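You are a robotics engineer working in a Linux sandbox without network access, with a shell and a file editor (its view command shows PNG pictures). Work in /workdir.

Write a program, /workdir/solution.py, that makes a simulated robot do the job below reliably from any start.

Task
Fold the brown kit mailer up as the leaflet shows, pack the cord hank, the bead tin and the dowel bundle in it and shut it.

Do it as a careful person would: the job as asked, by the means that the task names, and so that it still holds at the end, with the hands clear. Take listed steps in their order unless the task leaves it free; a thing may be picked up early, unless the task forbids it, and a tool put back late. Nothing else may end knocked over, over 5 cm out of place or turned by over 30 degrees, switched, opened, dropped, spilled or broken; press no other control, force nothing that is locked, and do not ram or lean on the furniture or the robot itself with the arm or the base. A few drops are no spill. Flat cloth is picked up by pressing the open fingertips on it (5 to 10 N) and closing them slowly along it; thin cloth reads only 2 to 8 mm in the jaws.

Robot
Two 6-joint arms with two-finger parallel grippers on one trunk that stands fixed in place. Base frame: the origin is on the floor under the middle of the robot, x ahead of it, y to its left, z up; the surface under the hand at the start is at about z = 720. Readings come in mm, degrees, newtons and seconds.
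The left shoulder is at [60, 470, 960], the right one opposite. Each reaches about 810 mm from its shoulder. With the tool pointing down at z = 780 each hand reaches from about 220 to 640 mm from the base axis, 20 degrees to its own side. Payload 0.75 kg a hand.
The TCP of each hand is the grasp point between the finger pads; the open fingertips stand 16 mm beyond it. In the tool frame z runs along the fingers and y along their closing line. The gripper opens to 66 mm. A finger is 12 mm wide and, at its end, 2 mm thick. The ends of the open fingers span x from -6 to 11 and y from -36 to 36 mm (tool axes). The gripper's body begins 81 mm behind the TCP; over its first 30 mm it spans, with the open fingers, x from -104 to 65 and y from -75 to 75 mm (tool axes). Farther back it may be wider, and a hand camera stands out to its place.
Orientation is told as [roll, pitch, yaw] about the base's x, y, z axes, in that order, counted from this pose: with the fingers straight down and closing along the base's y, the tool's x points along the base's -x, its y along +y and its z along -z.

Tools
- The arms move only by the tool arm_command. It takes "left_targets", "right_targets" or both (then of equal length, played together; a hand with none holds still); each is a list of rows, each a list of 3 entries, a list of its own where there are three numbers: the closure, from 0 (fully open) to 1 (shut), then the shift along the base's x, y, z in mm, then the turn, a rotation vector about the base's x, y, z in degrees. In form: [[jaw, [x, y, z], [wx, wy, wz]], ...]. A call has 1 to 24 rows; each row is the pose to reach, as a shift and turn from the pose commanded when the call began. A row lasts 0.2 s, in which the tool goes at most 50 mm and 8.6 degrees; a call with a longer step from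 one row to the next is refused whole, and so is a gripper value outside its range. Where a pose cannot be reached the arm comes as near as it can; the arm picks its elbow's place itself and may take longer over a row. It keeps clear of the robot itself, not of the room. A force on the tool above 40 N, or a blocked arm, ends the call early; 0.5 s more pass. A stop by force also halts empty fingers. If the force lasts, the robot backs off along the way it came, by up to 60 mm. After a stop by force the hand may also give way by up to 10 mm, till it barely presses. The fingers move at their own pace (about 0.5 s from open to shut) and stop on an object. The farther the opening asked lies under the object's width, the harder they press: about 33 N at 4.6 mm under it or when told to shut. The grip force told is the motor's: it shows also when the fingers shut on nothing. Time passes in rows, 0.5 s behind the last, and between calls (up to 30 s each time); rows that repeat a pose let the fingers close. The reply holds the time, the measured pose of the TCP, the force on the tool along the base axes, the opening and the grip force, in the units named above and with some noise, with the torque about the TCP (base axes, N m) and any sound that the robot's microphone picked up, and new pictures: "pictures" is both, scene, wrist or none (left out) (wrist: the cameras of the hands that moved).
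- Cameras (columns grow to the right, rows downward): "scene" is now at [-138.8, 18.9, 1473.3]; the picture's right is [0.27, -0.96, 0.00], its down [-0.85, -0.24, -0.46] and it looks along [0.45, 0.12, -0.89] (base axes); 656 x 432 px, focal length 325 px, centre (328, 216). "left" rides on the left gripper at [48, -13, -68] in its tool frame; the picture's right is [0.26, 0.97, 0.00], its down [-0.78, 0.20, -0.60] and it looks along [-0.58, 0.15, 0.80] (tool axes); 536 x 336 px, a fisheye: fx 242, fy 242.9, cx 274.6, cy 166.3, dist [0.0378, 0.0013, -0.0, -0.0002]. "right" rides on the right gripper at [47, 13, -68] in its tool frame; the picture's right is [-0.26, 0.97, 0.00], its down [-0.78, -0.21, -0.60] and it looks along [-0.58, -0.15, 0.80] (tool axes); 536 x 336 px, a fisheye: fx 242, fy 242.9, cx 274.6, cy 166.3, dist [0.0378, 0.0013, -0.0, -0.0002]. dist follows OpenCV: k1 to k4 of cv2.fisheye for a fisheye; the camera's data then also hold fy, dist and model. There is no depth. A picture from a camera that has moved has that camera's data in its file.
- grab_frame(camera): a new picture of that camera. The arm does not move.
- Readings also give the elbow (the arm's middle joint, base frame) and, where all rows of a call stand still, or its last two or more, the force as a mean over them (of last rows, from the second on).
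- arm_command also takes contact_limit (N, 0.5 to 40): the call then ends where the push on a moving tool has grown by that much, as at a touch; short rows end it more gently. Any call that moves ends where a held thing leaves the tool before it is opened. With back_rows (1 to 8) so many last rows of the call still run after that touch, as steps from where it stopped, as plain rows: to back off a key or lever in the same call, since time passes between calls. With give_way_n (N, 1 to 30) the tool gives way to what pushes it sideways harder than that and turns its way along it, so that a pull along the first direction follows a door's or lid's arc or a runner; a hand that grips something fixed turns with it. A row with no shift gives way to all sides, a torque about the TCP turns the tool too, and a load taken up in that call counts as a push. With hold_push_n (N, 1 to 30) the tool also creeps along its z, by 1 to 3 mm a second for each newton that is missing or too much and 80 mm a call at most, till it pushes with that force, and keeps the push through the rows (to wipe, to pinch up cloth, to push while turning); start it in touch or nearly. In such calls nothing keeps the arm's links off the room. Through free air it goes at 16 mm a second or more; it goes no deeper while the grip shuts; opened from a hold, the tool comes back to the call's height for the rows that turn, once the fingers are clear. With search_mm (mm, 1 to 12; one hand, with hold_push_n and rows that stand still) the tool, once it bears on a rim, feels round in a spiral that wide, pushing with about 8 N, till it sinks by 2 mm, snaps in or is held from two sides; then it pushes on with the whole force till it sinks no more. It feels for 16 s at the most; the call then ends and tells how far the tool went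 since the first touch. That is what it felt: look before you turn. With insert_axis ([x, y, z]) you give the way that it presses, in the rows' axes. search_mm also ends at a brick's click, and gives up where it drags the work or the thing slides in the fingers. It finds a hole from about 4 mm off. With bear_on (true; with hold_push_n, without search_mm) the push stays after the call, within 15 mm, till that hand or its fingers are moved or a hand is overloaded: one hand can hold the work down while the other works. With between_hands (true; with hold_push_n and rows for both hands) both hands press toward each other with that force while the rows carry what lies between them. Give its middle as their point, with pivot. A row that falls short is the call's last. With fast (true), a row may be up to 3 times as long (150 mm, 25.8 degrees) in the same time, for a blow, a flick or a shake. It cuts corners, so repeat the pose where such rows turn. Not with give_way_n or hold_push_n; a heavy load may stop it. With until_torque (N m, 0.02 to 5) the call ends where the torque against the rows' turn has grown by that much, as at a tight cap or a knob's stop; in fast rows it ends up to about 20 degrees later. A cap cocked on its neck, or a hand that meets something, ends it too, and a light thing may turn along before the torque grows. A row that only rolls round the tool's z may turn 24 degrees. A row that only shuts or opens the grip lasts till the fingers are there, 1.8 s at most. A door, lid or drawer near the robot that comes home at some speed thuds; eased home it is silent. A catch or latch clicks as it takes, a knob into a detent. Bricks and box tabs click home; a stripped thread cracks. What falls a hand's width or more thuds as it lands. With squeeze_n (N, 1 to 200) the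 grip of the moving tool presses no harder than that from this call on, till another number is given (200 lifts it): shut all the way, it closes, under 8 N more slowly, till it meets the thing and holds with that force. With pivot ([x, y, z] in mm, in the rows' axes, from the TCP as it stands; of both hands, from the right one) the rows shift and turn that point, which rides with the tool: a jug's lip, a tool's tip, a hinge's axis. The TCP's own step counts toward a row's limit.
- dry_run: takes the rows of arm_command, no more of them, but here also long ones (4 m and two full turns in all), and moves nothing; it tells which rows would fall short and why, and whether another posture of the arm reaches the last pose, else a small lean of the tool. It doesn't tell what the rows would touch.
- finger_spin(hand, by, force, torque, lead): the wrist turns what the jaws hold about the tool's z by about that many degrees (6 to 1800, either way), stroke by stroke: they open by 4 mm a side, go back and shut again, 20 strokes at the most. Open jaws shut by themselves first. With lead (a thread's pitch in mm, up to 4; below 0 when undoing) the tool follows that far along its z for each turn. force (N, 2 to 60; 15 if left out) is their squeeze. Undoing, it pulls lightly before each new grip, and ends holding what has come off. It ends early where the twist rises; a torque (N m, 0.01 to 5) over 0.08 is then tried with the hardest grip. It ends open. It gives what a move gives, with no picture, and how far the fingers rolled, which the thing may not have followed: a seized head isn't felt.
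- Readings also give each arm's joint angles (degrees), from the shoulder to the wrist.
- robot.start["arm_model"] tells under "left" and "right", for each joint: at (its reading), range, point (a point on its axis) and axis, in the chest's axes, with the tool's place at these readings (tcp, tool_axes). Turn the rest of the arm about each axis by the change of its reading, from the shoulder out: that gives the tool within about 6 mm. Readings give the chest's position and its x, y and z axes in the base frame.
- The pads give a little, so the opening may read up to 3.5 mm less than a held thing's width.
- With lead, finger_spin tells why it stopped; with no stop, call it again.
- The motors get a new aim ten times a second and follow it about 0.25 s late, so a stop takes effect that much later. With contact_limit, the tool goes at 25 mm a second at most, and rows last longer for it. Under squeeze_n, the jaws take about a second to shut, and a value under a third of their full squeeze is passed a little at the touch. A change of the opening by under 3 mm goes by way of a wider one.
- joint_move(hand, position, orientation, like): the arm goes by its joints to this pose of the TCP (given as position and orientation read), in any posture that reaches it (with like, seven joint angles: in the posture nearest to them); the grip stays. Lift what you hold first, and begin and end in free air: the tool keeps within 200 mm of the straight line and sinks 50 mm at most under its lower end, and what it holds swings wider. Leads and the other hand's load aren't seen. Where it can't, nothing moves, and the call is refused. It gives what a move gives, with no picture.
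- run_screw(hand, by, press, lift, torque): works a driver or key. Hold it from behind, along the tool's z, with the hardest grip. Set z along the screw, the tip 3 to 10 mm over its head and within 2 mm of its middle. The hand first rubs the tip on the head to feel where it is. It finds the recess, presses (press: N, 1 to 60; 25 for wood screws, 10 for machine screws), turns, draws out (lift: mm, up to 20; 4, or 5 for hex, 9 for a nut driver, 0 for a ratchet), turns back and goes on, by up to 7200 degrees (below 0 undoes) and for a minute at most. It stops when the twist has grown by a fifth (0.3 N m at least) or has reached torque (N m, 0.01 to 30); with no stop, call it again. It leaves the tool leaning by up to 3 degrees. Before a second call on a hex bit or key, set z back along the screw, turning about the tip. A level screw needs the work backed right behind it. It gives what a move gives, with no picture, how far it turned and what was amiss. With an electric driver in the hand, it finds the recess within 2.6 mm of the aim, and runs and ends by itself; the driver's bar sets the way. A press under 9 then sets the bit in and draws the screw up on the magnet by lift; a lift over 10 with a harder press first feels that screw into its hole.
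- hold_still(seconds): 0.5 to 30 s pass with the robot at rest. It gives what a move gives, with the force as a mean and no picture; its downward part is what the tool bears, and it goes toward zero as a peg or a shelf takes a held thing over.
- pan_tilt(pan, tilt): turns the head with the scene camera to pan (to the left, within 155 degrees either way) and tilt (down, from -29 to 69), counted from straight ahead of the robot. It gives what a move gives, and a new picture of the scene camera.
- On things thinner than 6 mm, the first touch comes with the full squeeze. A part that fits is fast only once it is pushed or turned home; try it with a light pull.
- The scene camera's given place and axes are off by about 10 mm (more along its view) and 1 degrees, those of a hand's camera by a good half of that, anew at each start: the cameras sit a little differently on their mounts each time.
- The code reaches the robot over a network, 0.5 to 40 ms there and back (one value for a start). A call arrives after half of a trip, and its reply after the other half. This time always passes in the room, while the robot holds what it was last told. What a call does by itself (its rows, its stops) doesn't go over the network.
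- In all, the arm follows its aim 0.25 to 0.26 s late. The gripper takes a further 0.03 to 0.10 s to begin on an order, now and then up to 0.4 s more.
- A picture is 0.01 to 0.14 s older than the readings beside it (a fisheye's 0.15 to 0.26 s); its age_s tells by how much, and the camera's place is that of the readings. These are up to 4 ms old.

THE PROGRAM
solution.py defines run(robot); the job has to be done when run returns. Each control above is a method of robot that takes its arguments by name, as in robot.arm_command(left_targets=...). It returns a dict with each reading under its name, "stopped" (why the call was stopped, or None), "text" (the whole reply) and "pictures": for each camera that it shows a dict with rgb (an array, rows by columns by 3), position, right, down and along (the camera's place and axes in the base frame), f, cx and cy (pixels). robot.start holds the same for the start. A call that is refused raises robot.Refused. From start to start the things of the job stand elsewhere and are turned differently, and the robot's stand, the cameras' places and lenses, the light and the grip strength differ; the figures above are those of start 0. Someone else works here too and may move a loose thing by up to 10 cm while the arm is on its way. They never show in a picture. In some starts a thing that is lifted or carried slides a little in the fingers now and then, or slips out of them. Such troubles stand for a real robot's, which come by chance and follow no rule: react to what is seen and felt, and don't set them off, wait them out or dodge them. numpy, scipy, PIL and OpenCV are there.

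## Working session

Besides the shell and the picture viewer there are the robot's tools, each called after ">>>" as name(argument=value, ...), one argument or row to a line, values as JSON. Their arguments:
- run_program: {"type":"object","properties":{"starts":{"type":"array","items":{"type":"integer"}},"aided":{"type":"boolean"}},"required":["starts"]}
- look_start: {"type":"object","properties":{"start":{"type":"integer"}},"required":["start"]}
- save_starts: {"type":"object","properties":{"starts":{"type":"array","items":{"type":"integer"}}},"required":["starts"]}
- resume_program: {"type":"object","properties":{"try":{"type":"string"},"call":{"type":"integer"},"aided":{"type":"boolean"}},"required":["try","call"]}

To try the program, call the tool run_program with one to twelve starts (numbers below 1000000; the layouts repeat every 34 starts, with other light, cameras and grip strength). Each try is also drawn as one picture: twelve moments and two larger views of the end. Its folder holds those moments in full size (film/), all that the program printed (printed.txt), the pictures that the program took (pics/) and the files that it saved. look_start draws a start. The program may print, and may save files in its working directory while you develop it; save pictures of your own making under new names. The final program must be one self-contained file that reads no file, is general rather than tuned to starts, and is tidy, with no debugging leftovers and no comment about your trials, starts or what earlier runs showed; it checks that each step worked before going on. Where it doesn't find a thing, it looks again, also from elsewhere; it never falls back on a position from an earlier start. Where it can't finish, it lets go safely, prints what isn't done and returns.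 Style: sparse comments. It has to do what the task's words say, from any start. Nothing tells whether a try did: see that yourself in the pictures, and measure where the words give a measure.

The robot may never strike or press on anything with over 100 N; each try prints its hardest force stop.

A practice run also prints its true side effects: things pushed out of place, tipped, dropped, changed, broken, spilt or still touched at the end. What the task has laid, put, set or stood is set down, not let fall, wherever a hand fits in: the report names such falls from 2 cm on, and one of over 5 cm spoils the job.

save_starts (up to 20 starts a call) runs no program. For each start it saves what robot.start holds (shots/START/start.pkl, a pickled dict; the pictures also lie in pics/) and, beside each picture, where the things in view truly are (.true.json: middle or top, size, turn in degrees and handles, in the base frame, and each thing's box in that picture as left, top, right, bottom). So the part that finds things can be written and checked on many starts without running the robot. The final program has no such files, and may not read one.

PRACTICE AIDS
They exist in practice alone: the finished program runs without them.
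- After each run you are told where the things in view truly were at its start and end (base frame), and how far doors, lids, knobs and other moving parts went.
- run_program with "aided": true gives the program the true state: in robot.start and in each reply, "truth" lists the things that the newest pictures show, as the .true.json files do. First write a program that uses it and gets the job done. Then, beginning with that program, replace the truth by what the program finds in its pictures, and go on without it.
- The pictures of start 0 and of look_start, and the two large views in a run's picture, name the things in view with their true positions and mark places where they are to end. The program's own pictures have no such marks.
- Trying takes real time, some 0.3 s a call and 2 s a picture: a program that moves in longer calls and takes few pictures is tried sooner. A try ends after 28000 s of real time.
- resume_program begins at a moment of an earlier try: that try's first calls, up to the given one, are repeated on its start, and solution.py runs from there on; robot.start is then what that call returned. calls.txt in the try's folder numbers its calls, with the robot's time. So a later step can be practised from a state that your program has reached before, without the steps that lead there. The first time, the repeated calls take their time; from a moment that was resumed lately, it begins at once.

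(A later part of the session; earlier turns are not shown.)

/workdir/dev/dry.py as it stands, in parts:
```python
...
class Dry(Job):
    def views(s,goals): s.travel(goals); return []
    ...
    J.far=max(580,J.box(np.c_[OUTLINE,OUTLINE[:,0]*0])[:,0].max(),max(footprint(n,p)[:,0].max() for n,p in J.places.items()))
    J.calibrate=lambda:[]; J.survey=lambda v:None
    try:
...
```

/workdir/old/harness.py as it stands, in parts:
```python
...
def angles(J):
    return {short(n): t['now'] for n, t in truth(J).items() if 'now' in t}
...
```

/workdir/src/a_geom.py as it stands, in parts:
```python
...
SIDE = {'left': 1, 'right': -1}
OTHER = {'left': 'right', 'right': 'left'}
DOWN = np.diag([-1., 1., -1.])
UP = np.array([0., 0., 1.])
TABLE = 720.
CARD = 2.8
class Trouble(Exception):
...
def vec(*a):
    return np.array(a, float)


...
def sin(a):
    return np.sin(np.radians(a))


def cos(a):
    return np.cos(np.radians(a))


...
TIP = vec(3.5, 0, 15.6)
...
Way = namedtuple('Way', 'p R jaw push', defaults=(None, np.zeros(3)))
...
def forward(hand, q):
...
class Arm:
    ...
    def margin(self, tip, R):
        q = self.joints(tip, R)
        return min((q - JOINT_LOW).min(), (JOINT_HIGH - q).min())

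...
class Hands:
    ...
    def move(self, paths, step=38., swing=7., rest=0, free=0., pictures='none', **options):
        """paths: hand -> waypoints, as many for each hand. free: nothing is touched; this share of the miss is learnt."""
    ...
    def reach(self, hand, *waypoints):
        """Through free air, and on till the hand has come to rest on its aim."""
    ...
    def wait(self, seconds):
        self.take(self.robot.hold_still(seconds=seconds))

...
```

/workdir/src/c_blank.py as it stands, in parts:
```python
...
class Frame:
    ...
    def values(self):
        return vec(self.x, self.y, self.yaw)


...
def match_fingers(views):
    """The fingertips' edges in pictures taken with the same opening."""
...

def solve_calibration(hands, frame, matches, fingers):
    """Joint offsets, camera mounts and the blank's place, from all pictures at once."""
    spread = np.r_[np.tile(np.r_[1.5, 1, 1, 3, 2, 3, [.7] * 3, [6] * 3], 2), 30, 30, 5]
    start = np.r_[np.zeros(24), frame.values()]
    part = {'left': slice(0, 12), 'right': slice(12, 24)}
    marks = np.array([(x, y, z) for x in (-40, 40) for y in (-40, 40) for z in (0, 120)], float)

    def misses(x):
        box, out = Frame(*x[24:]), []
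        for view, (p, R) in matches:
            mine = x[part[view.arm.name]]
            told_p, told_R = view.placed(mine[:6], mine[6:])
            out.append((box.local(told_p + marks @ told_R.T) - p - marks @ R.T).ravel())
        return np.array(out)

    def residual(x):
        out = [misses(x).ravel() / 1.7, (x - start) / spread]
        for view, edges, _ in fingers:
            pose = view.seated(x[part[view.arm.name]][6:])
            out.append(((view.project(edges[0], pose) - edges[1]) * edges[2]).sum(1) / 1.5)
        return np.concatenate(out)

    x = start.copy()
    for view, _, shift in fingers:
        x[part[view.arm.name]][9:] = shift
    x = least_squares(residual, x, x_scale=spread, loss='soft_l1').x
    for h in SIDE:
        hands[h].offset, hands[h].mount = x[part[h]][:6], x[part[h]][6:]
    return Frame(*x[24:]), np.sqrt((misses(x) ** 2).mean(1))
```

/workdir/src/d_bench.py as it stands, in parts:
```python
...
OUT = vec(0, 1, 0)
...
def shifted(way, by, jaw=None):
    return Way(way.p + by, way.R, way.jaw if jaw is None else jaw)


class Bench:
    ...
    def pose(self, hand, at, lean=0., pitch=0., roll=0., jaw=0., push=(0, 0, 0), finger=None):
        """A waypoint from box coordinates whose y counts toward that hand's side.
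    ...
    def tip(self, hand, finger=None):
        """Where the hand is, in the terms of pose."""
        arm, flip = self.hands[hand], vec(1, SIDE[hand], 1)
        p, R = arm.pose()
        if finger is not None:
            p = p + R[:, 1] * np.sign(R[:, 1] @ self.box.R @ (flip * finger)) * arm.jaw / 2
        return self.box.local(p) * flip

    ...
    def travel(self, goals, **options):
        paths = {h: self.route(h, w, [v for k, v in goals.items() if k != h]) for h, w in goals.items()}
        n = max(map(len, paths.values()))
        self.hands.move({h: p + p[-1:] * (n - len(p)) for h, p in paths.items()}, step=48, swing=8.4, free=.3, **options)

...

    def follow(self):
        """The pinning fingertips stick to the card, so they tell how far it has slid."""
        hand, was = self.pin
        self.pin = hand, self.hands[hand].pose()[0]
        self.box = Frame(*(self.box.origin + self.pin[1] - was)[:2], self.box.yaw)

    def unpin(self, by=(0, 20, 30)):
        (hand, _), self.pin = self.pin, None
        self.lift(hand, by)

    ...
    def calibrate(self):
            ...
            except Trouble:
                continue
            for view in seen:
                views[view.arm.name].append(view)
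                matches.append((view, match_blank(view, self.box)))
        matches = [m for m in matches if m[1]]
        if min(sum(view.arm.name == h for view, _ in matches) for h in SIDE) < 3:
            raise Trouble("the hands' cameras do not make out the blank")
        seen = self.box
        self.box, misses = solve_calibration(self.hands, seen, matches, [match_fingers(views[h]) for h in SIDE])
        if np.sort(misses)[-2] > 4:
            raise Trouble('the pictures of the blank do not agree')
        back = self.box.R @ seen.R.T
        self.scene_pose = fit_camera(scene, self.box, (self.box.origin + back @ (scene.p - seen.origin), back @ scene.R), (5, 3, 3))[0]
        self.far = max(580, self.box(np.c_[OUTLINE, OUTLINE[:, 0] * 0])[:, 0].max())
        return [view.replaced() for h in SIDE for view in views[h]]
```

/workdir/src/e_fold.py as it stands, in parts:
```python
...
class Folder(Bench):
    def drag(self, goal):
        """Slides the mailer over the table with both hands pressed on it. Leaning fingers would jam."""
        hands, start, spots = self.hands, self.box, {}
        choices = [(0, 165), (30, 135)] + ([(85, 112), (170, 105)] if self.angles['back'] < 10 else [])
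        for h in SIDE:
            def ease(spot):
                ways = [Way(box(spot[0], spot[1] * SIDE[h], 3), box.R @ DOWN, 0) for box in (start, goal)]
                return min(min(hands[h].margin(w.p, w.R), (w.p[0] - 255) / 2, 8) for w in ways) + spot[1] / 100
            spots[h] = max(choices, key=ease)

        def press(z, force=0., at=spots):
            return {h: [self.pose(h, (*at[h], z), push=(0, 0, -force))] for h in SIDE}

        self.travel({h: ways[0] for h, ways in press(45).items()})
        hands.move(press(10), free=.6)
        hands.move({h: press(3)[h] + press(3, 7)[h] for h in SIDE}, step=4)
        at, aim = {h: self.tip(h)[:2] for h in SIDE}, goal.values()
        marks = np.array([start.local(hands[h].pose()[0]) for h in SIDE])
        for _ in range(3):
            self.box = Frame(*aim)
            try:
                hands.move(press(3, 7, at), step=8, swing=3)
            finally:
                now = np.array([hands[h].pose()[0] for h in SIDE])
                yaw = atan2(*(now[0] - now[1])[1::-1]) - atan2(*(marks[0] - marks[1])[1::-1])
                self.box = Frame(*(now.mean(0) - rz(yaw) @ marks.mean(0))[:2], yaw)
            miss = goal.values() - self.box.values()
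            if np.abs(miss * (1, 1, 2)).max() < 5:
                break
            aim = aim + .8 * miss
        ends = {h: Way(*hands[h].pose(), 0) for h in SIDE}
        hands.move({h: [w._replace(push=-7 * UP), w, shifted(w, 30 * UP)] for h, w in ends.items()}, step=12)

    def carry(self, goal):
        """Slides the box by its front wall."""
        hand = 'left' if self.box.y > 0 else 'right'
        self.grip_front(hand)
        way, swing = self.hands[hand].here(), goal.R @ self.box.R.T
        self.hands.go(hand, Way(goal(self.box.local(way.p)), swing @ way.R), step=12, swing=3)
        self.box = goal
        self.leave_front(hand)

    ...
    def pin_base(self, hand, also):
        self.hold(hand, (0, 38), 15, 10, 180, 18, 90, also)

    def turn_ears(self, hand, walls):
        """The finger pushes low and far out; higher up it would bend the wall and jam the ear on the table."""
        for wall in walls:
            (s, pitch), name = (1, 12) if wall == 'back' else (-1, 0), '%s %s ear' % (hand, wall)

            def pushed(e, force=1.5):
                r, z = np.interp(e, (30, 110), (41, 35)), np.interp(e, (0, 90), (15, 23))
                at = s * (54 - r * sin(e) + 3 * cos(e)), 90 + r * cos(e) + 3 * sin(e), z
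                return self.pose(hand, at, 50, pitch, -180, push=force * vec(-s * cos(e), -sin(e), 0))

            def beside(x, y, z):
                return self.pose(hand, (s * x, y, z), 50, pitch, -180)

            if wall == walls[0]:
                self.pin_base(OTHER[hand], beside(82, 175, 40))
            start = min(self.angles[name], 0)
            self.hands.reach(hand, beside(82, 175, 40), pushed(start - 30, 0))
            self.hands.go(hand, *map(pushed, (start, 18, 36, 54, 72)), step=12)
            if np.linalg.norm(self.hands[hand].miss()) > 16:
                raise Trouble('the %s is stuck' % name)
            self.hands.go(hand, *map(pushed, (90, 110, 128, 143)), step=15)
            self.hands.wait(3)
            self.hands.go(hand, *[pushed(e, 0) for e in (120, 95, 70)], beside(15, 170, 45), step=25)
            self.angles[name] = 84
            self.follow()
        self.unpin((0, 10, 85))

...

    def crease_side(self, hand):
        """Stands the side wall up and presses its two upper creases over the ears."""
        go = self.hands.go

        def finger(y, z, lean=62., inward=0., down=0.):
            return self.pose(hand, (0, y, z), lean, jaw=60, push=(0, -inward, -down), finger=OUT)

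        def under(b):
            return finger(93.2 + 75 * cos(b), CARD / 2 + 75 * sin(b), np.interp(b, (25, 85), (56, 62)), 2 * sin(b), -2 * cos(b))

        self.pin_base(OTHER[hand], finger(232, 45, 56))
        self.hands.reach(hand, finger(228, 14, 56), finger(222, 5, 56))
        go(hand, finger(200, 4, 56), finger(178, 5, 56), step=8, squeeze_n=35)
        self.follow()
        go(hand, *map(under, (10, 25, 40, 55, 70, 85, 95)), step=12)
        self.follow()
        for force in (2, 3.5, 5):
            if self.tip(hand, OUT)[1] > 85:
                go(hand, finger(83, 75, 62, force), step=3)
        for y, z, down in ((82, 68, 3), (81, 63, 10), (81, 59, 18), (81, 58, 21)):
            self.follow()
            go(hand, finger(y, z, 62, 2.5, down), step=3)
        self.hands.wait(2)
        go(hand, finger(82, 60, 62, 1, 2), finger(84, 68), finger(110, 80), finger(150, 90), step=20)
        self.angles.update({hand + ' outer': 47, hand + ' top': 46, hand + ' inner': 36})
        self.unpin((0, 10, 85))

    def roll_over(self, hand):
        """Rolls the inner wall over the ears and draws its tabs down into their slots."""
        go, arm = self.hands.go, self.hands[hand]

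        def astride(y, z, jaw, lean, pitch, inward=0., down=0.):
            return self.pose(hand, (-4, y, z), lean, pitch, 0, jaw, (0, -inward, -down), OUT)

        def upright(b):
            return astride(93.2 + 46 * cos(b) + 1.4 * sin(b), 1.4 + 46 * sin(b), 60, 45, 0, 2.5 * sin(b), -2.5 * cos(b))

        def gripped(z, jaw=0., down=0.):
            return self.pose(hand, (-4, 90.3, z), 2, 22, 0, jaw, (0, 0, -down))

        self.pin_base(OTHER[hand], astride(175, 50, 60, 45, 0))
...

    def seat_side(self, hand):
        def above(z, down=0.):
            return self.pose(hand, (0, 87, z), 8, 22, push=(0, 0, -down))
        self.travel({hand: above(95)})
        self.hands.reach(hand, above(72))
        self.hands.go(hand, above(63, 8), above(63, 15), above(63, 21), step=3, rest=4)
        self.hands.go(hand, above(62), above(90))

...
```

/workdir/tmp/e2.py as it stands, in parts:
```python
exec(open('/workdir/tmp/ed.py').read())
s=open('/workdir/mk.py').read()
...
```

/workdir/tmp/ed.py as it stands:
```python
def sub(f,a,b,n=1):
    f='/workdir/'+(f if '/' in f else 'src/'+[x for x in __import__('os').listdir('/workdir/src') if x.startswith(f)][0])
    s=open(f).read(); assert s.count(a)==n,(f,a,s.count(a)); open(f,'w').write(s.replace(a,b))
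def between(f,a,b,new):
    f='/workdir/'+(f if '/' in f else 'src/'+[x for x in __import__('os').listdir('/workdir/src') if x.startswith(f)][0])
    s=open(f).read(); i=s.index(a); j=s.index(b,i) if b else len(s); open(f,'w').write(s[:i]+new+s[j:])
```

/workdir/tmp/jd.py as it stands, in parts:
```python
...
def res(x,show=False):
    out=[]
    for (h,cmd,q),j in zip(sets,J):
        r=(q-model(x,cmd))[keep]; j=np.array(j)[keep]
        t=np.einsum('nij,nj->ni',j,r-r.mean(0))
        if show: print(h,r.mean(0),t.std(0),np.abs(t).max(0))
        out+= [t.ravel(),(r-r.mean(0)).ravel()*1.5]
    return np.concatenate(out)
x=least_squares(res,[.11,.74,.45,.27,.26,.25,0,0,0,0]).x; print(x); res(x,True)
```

```bash
cd /workdir; cat > tmp/e3.py <<'EOF'
exec(open('/workdir/tmp/ed.py').read())
sub('c_b', "def solve_calibration(hands, frame, matches, fingers):\n    \"\"\"Joint offsets, camera mounts and the blank's place, from all pictures at once.\"\"\"",
 "def solve_calibration(hands, frame, matches, fingers, touches=()):\n    \"\"\"Joint offsets, camera mounts and the blank's place, from all pictures and touches at once.\"\"\"")
sub('c_b', "        return np.concatenate(out)\n\n    x = start.copy()", """        for hand, q in touches:
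            p, R = forward(hand, q + x[part[hand]][:6])
            out.append(np.repeat((p + R @ TIP)[2] - TABLE - CARD + .5, 10) / 1.5)
        return np.concatenate(out)

    x = start.copy()""")
between('e', "    def drag(self, goal):", "        at, aim = {h: self.tip(h)[:2]", '''    def drag(self, goal):
        """Slides the mailer over the table with both hands pressed on it. Leaning fingers would jam."""
        hands, start = self.hands, self.box
        self.press_card(goal)
''')
sub('e', "        at, aim = {h: self.tip(h)[:2] for h in SIDE}, goal.values()", "        at, aim = {h: self.tip(h) for h in SIDE}, goal.values()")
sub('e', "hands.move(press(3, 7, at), step=8, swing=3)", "hands.move({h: [self.pose(h, at[h], push=-7 * UP)] for h in SIDE}, step=8, swing=3)")
between('e', "        ends = {h: Way(*hands[h].pose(), 0) for h in SIDE}", "    def carry(self, goal):", "        self.leave_card()\n\n")
sub('d', "    def follow(self):", '''    def press_card(self, goal):
        """Sets both hands on the card, at spots that they can still reach with the mailer at the goal."""
        hands, spots = self.hands, {}
        choices = [(0, 165), (30, 135)] + ([(85, 112), (170, 105)] if self.angles['back'] < 10 else [])
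        for h in SIDE:
            def ease(spot):
                ways = [Way(box(spot[0], spot[1] * SIDE[h], 3), box.R @ DOWN, 0) for box in (self.box, goal)]
                return min(min(hands[h].margin(w.p, w.R), (w.p[0] - 255) / 2, 8) for w in ways) + spot[1] / 100
            spots[h] = max(choices, key=ease)

        def over(h, z, force=0.):
            return self.pose(h, (*spots[h], z), push=-force * UP)

        self.travel({h: over(h, 45) for h in SIDE})
        hands.move({h: [over(h, 14)] for h in SIDE}, free=.6)
        hands.move({h: [over(h, 4), over(h, 4, 4)] for h in SIDE}, step=4)
        for _ in range(2):
            hands.move({h: [over(h, self.tip(h)[2], 7)] for h in SIDE})

    def leave_card(self):
        ends = {h: Way(*self.hands[h].pose(), 0) for h in SIDE}
        self.hands.move({h: [w._replace(push=-7 * UP), w, shifted(w, 30 * UP)] for h, w in ends.items()}, step=12)

    def follow(self):''')
between('d', "        seen = self.box\n", "        back = self.box.R @ seen.R.T", '''        seen, fingers = self.box, [match_fingers(views[h]) for h in SIDE]
        self.box, misses = solve_calibration(self.hands, seen, matches, fingers)
        if np.sort(misses)[-2] > 4:
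            raise Trouble('the pictures of the blank do not agree')
        self.press_card(self.box)
        touches = [(h, self.hands[h].q) for h in SIDE]
        self.leave_card()
        self.box = solve_calibration(self.hands, seen, matches, fingers, touches)[0]
''')
# ears
sub('e', "r, z = np.interp(e, (30, 110), (41, 35)), np.interp(e, (0, 90), (15, 23))", "r, z = np.interp(e, (30, 110), (41, 38)), np.interp(e, (0, 72, 135), (15, 22, 13))")
sub('e', "push=force * vec(-s * cos(e), -sin(e), 0))", "push=force * vec(-s * cos(e), -sin(e), min(0, 2 * cos(e))))")
sub('e', "map(pushed, (90, 110, 128, 143))", "map(pushed, (90, 108, 122, 134))")
sub('e', "for e in (120, 95, 70)], beside(15, 170, 45)", "for e in (115, 90, 65)], beside(15, 170, 45)")
between('e', "    def crease_side(self, hand):", "    def seat_side(self, hand):", '''    def crease_side(self, hand):
        """Gets a finger under the side wall's rim, stands the wall up and bends its inner half over."""
        go = self.hands.go

        def beside(y, z):
            return self.pose(hand, (0, y, z), 57, jaw=60, finger=OUT)

        def under(outer, bend, force=2.):
            a = outer + bend
            at = 93.2 + 58 * cos(outer) + 46 * cos(a) + 2 * sin(a), CARD / 2 + 58 * sin(outer) + 46 * sin(a) - 2 * cos(a)
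            return self.pose(hand, (0, *at), 57, jaw=60, push=force * vec(0, -sin(a), cos(a)), finger=OUT)

        self.pin_base(OTHER[hand], beside(232, 45))
        self.hands.reach(hand, beside(228, 14), beside(222, 5))
        go(hand, beside(205, 4), beside(194, 5), step=8, squeeze_n=35)
        go(hand, *[under(*a) for a in ((0, 20), (15, 22), (30, 24), (45, 27), (60, 32))], step=12)
        self.follow()
        go(hand, *[under(*a) for a in ((72, 40), (80, 55), (84, 75), (86, 92), (86, 108))], step=10)
        self.hands.wait(2)
        go(hand, *[under(*a, 0) for a in ((80, 85), (65, 65), (45, 45), (30, 35))], step=20)
        self.angles.update({hand + ' outer': 48, hand + ' top': 10, hand + ' inner': 48})
        self.unpin((0, 10, 85))

    def roll_over(self, hand):
        """One hand holds the wall upright and bears on its ridge, the other rolls the inner wall down."""
        other, go = OTHER[hand], self.hands.go

        def astride(y, z, jaw, inward=0., down=0.):
            return self.pose(hand, (0, y, z), 58, 0, 0, jaw, (0, -inward, -down), OUT)

        def upright(b):
            return astride(93.2 + 46 * cos(b) + 1.4 * sin(b), 1.4 + 46 * sin(b), 60, 2.5 * sin(b), -2.5 * cos(b))

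        def sweep(a, force=0., gap=2.5):
            at = -8, -(86.5 - 40 * cos(a) - gap * sin(a)), 62 - 40 * sin(a) + gap * cos(a)
            return self.pose(other, at, 45, 8, 180, push=force * vec(0, -sin(a), -cos(a)))

        self.pin_base(other, astride(180, 50, 60))
        self.hands.reach(hand, astride(165, 34, 60), astride(140, 26, 60))
        go(hand, *map(upright, (50, 65, 80, 89)), step=10, squeeze_n=35)
        self.follow()
        go(hand, astride(94.6, 50, 30, 2), astride(94.6, 48, 21, 2), astride(94.6, 46, 20, 2, 6), astride(94.6, 45, 20, 2, 11), step=4)
        self.follow()
        self.unpin((0, 0, 50))
        self.hands.heard = ''
        go(other, sweep(-10, 0, 45), sweep(-10, 0, 22), free=.5)
        go(other, *[sweep(a, 3) for a in (-10, 10, 30, 50, 65, 78)], sweep(88, 5), step=8)
        for down in (17, 22, 26):
            if 'click' not in self.hands.heard:
                go(hand, astride(94.6, 44, 20, 1, down), step=4, rest=2)
        self.angles.update({hand + ' outer': 90, hand + ' top': 82, hand + ' inner': 98})
        go(other, sweep(88), sweep(88, 0, 25), shifted(sweep(88, 0, 50), 75 * UP))
        go(hand, astride(96, 48, 20), astride(100, 52, 40), astride(135, 75, 40))

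    def roll_side(self, hand):
        outer, bend = self.angles[hand + ' outer'], self.angles[hand + ' top'] + self.angles[hand + ' inner']
        (self.roll_over if outer > 25 and bend > 42 else self.crease_side if outer + bend > 12 else self.pry_side)(hand)

''')
EOF
python3 tmp/e3.py; sed -i 's/J.calibrate=lambda:\[\]/J.calibrate=lambda:(J.press_card(J.box),J.leave_card(),[])[2]/' dev/dry.py; (python3 dev/dry.py 0 3 7 15 > tmp/d1.txt &  python3 dev/dry.py 23 30 11 19 > tmp/d2.txt; wait); cat tmp/d1.txt tmp/d2.txt
```

```text
roll the right wall: a place is out of the left hand's reach
0 145 calls 362 s cpu 4: park cord [363 245 143]>[360 300   0]; crease_side hands 17; FAIL roll the side walls: Traceback (most recent call last):
  File "<string>", line 1332, in ensure
  File "<string>", line 1413, in roll
  File "<string>", line 1085, in roll_side
  File "<string>", line 1074, in roll_over
  File "<string>", line 256, in go
  File "<string>", line 223, in move
Trouble: a place is out of the left hand's reach

roll the right wall: a place is out of the left hand's reach
3 145 calls 363 s cpu 4: park dowe [ 378 -204 -136]>[ 380 -250    0]; crease_side hands 17; FAIL roll the side walls: Traceback (most recent call last):
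  File "<string>", line 1332, in ensure
  File "<string>", line 1413, in roll
  File "<string>", line 1085, in roll_side
  File "<string>", line 1074, in roll_over
  File "<string>", line 256, in go
  File "<string>", line 223, in move
Trouble: a place is out of the left hand's reach

roll the right wall: a place is out of the left hand's reach
7 156 calls 378 s cpu 5: park dowe [ 448 -257   89]>[ 450 -290    0]; park cord [456 221 -76]>[460 260   0]; crease_side hands 17; FAIL roll the side walls: Traceback (most recent call last):
  File "<string>", line 1332, in ensure
  File "<string>", line 1413, in roll
  File "<string>", line 1085, in roll_side
  File "<string>", line 1075, in roll_over
  File "<string>", line 256, in go
  File "<string>", line 223, in move
Trouble: a place is out of the left hand's reach

roll the right wall: a place is out of the left hand's reach
15 157 calls 390 s cpu 4: park cord [ 404  172 -134]>[400 260   0]; park bead [480  22  38]>[510 190   0]; crease_side hands 17; FAIL roll the side walls: Traceback (most recent call last):
  File "<string>", line 1332, in ensure
  File "<string>", line 1413, in roll
  File "<string>", line 1085, in roll_side
  File "<string>", line 1075, in roll_over
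  File "<string>", line 256, in go
  File "<string>", line 223, in move
Trouble: a place is out of the left hand's reach

roll the right wall: a place is out of the left hand's reach
23 146 calls 374 s cpu 4: park dowe [ 438 -190  140]>[ 440 -250    0]; crease_side hands 17; FAIL roll the side walls: Traceback (most recent call last):
  File "<string>", line 1332, in ensure
  File "<string>", line 1413, in roll
  File "<string>", line 1085, in roll_side
  File "<string>", line 1074, in roll_over
  File "<string>", line 256, in go
  File "<string>", line 223, in move
Trouble: a place is out of the left hand's reach

roll the right wall: a place is out of the left hand's reach
30 146 calls 374 s cpu 4: park dowe [ 479 -193  166]>[ 510 -230   90]; crease_side hands 17; FAIL roll the side walls: Traceback (most recent call last):
  File "<string>", line 1332, in ensure
  File "<string>", line 1413, in roll
  File "<string>", line 1085, in roll_side
  File "<string>", line 1074, in roll_over
  File "<string>", line 256, in go
  File "<string>", line 223, in move
Trouble: a place is out of the left hand's reach

roll the right wall: a place is out of the left hand's reach
11 146 calls 373 s cpu 4: park dowe [ 408 -199  103]>[ 410 -250    0]; crease_side hands 17; FAIL roll the side walls: Traceback (most recent call last):
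  File "<string>", line 1332, in ensure
  File "<string>", line 1413, in roll
  File "<string>", line 1085, in roll_side
  File "<string>", line 1074, in roll_over
  File "<string>", line 256, in go
  File "<string>", line 223, in move
Trouble: a place is out of the left hand's reach

roll the right wall: a place is out of the left hand's reach
19 145 calls 366 s cpu 4: park dowe [ 344 -212   89]>[ 340 -250    0]; crease_side hands 17; FAIL roll the side walls: Traceback (most recent call last):
  File "<string>", line 1332, in ensure
  File "<string>", line 1413, in roll
  File "<string>", line 1085, in roll_side
  File "<string>", line 1074, in roll_over
  File "<string>", line 256, in go
  File "<string>", line 223, in move
Trouble: a place is out of the left hand's reach
```

```bash
cd /workdir; ls; wc -l src/*.py; cat mk.py; cat src/a_geom.py
```

```text
__pycache__
build.sh
dev
mk.py
old
pics
runs
shots
solution.py
src
start0
tmp
  271 src/a_geom.py
   85 src/b_view.py
  171 src/c_blank.py
   79 src/c_panels.py
  209 src/d_bench.py
  366 src/e_fold.py
  139 src/f_pack.py
  140 src/g_job.py
 1460 total
#!/usr/bin/env python3
"mk.py final | mk.py [see=bi] [last=7] [exp=x1] [from=063:120]"
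import sys,glob,base64,pickle,py_compile
s=''.join(open(f).read() for f in sorted(glob.glob('/workdir/src/*.py')))
if sys.argv[1:]!=['final']:
    o=dict(a.split('=') for a in sys.argv[1:]); r=None
    for one in o['from'].split(',') if 'from' in o else []:
        run,call=one.split(':'); d=sorted(glob.glob('/workdir/runs/%s*'%run),key=len)[0]; cps=pickle.load(open(d+'/cps.pkl','rb'))
        if int(call) not in cps: sys.exit('checkpoints: %s'%sorted(cps))
        r=(r or [])+[(int(call),base64.b64encode(cps[int(call)]).decode())]
    s+=open('/workdir/dev/harness.py').read()+'RESUME=%r\nSEEING=%r\nLAST=%s\n'%(r,o.get('see',''),o.get('last',9))
    if 'exp' in o: s+=open('/workdir/dev/%s.py'%o['exp']).read()
open('/workdir/solution.py','w').write(s); py_compile.compile('/workdir/solution.py',doraise=True)
"""Folds a roll-end mailer, packs three things in it and shuts it. Lengths in mm, angles in degrees."""
import re
from collections import namedtuple

import cv2
import numpy as np
from scipy.optimize import least_squares
from scipy.spatial import cKDTree
from scipy.spatial.transform import Rotation

SIDE = {'left': 1, 'right': -1}
OTHER = {'left': 'right', 'right': 'left'}
DOWN = np.diag([-1., 1., -1.])
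UP = np.array([0., 0., 1.])
TABLE = 720.
CARD = 2.8


class Trouble(Exception):
    pass


# ---------------------------------------------------------------- geometry

def vec(*a):
    return np.array(a, float)


def unit(v):
    v = np.asarray(v, float)
    return v / np.linalg.norm(v, axis=-1, keepdims=True)


def turn(w):
    return cv2.Rodrigues(np.radians(np.asarray(w, float)))[0]


def turn_of(R):
    return Rotation.from_matrix(R).as_rotvec(degrees=True)


def rx(a):
    return turn([a, 0, 0])


def ry(a):
    return turn([0, a, 0])


def rz(a):
    return turn([0, 0, a])


def sin(a):
    return np.sin(np.radians(a))


def cos(a):
    return np.cos(np.radians(a))


def atan2(y, x):
    return np.degrees(np.arctan2(y, x))


def wrap(a, period=360):
    return (a + period / 2) % period - period / 2


# ---------------------------------------------------------------- arms

JOINT_LOW = vec(-175, -104, 2, -175, 8, -175)
JOINT_HIGH = vec(175, 70, 178, 175, 126, 175)
STIFFNESS = vec(1., 4.6, 4., .9, 3., .2)  # N m per degree
TIP = vec(3.5, 0, 15.6)

# A waypoint: the point between the fingertips, the tool's axes, the opening and a force to exert there.
Way = namedtuple('Way', 'p R jaw push', defaults=(None, np.zeros(3)))


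def shoulder(hand):
    return vec(60, 470 * SIDE[hand], 960)


def forward(hand, q):
    s = SIDE[hand]
    R = rz(-s * q[0]) @ ry(q[1])
    p = shoulder(hand) + R @ vec(60, 0, 300)
    R = R @ ry(q[2])
    p = p + 300 * R[:, 2]
    R = R @ rz(-s * q[3]) @ ry(q[4]) @ rz(-s * q[5])
    return p + 200 * R[:, 2], R


def inverse(hand, p, R):
    s = SIDE[hand]
    w = p - 200 * R[:, 2] - shoulder(hand)
    upper, flat, d = np.hypot(60, 300), np.hypot(w[0], w[1]), np.linalg.norm(w)
    heading, rise = atan2(w[1], w[0]), atan2(flat, w[2])
    q1 = rise - np.degrees(np.arccos(min(1, (upper ** 2 + d * d - 9e4) / (2 * upper * d)))) - 11.31
    fore = rise + np.degrees(np.arccos(min(1, (9e4 + d * d - upper ** 2) / (600 * d))))
    M = (rz(heading) @ ry(fore)).T @ R
    return vec(-s * heading, q1, fore - q1, -s * atan2(M[1, 2], M[0, 2]),
               np.degrees(np.arccos(np.clip(M[2, 2], -1, 1))), -s * atan2(M[2, 1], -M[2, 0]))


def slack(q):
    """How far the joints sag under the arm's weight, and how far friction holds them back."""
    elbow = sin(q[1] + q[2])
    load = .6 * sin(q[1] + 11) + .4 * elbow
    return vec(0, 1.55 * load, .15 + .23 * elbow, 0, 0, 0), vec(.12, .24 + .78 * load, .28 + .13 * elbow, .17, .16, .2)


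def read_pose(reply, hand):
    R = Rotation.from_euler('xyz', reply[hand + '_orientation'], degrees=True).as_matrix() @ DOWN
    return np.array(reply[hand + '_position'], float), R


def camera_pose(picture):
    axes = np.array([picture['right'], picture['down'], picture['along']], float).T
    return np.array(picture['position'], float), Rotation.from_matrix(axes).as_matrix()


def subdivide(last, waypoints, step, swing):
    """Rows of waypoints, one for each hand, no longer than step and swing."""
    rows = []
    for points in waypoints:
        points = [b._replace(jaw=a.jaw) if b.jaw is None else b for a, b in zip(last, points)]
        legs = [(a, b, turn_of(b.R @ a.R.T)) for a, b in zip(last, points)]
        n = int(np.ceil(max(max(np.linalg.norm(b.p - a.p) / step, np.linalg.norm(w) / swing, 1) for a, b, w in legs) - 1e-3))
        rows += [[Way(a.p + (b.p - a.p) * f, turn(w * f) @ a.R, a.jaw + (b.jaw - a.jaw) * f, a.push + (b.push - a.push) * f)
                  for a, b, w in legs] for f in np.arange(1, n + 1) / n]
        last = points
    return rows


class Arm:
    """One arm in true coordinates: undoes the joints' offsets, sag and friction."""

    def __init__(self, name, reply):
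        self.name, self.side = name, SIDE[name]
        self.offset, self.mount = np.zeros(6), np.zeros(6)
        self.take(reply)
        self.start_afresh()
        self.jaw = self.gap
        (p, R), (camera_p, camera_R) = read_pose(reply, name), camera_pose(reply['pictures'][name])
        self.seat = R.T @ (camera_p - p), R.T @ camera_R

    def take(self, reply):
        self.q = inverse(self.name, *read_pose(reply, self.name))
        self.gap = float(reply[self.name + '_finger_gap'])
        self.force = np.array(reply.get(self.name + '_mean force', reply[self.name + '_contact_force']), float)

    def at_ease(self):
        """The command that holds the arm where it is."""
        return forward(self.name, self.q - slack(self.q)[0])

    def start_afresh(self):
        self.sent, self.aim, self.strained = self.at_ease(), self.q.copy(), self.q.copy()
        self.lead, self.drift, self.push = np.zeros(6), np.zeros(3), np.zeros(3)

    def pose(self, q=None):
        """The point between the fingertips and the tool's axes."""
        p, R = forward(self.name, (self.q if q is None else q) + self.offset)
        return p + R @ TIP, R

    def joints(self, tip, R):
        return inverse(self.name, tip - R @ TIP, R) - self.offset

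    def margin(self, tip, R):
        q = self.joints(tip, R)
        return min((q - JOINT_LOW).min(), (JOINT_HIGH - q).min())

    def jacobian(self, q):
        tip = self.pose(q)[0]
        return np.array([self.pose(q + step)[0] - tip for step in np.eye(6) * .01]) * 100

    def command(self, q, push):
        strained = q + (np.degrees(self.jacobian(q) @ push / 1000) / STIFFNESS if push.any() else 0)
        self.lead = np.clip(self.lead + (strained - self.strained) / .12, -1, 1)
        self.aim, self.strained, self.push = q, strained, push
        sag, friction = slack(q)
        p, R = forward(self.name, strained - sag + friction * self.lead)
        return p + self.drift, R

    def miss(self):
        return self.pose(self.aim)[0] - self.pose()[0]

    def here(self):
        return Way(*self.pose(self.aim), self.jaw, self.push)

    def sweep(self, ways):
        """Joint by joint from pose to pose, so that the wrist unwinds the way that its range allows."""
        stops, path = [self.aim] + [self.joints(w.p, w.R) for w in ways], []
        for a, b, way in zip(stops, stops[1:], ways):
            n = int((np.abs(b - a) / (5, 5, 5, 7.5, 7.5, 7.5)).max()) + 1
            path += [Way(*self.pose(a + (b - a) * f), way.jaw) for f in np.arange(1, n + 1) / n]
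        return path


class Hands:
    def __init__(self, robot):
        self.robot, self.reply, self.heard, self.carrying = robot, robot.start, '', None
        self.arms = {h: Arm(h, robot.start) for h in SIDE}

    def __getitem__(self, hand):
        return self.arms[hand]

    def take(self, reply):
        self.reply = reply
        self.heard += ' '.join(line for line in reply['text'].split('\n') if line.startswith('heard'))
        for arm in self.arms.values():
            arm.take(reply)
        return reply

    def move(self, paths, step=38., swing=7., rest=0, free=0., pictures='none', **options):
        """paths: hand -> waypoints, as many for each hand. free: nothing is touched; this share of the miss is learnt."""
        arms = [self[h] for h in paths]
        dense = subdivide([a.here() for a in arms], zip(*paths.values()), step, swing)
        dense += [dense[-1]] * rest
        for i, arm in enumerate(arms):
            if min(arm.margin(*points[i][:2]) for points in dense) < min(0, arm.margin(*arm.here()[:2]) - 1):
                raise Trouble("a place is out of the %s hand's reach" % arm.name)
        rows = [[Way(*a.command(a.joints(w.p, w.R), w.push), w.jaw) for a, w in zip(arms, points)] for points in dense]
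        self.send(arms, subdivide([Way(*a.sent, a.jaw) for a in arms], rows, 49.5, 8.5), pictures, options)
        for arm in arms if free else ():
            arm.drift = arm.drift + free * np.clip(arm.miss(), -5, 5)

    def send(self, arms, rows, pictures, options):
        while rows:
            size = int(np.ceil(len(rows) / np.ceil(len(rows) / 24)))
            part = list(zip(*rows[:size]))
            targets = {a.name + '_targets': [[float(np.clip(1 - jaw / 66, 0, 1)), (p - a.sent[0]).tolist(),
                                              turn_of(R @ a.sent[1].T).tolist()] for p, R, jaw, _ in mine]
                       for a, mine in zip(arms, part)}
            reply = self.take(self.robot.arm_command(**targets, pictures='none' if rows[size:] else pictures, **options))
            for arm, mine in zip(arms, part):
                arm.sent, arm.jaw = mine[-1][:2], mine[-1][2]
            stop = reply['stopped'] or ''
            if 'left the tool' in stop and not self.carrying:
                # A flap slid off the fingers. The stop has eased both hands, so both take up their aims again.
                idle = [a for a in self.arms.values() if a not in arms]
                rows = rows[int(re.search(r'row (\d+)', stop)[1]):] or rows[-1:]
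                rows, arms = [row + [Way(*a.sent, a.jaw) for a in idle] for row in rows], arms + idle
                for arm in arms:
                    arm.sent = arm.at_ease()
                rows = subdivide([Way(*a.sent, w.jaw) for a, w in zip(arms, rows[0])], rows, 49.5, 8.5)
            elif stop or 'out of reach' in reply['text']:
                for arm in self.arms.values() if stop else arms:
                    arm.start_afresh()
                raise Trouble(stop or 'an arm fell short')
            else:
                rows = rows[size:]

    def go(self, hand, *waypoints, **options):
        self.move({hand: waypoints}, **options)

    def reach(self, hand, *waypoints):
        """Through free air, and on till the hand has come to rest on its aim."""
        self.go(hand, *waypoints, step=25, free=.7)
        arm = self[hand]
        for _ in range(2):
            if np.linalg.norm(arm.miss()) > 2.5:
                arm.strained = arm.joints(arm.pose()[0], arm.here().R)
                self.go(hand, arm.here(), free=.4)

    def wait(self, seconds):
        self.take(self.robot.hold_still(seconds=seconds))

    def look(self, camera):
        return View(self.robot.grab_frame(camera=camera)['pictures'][camera], self.arms.get(camera))
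```

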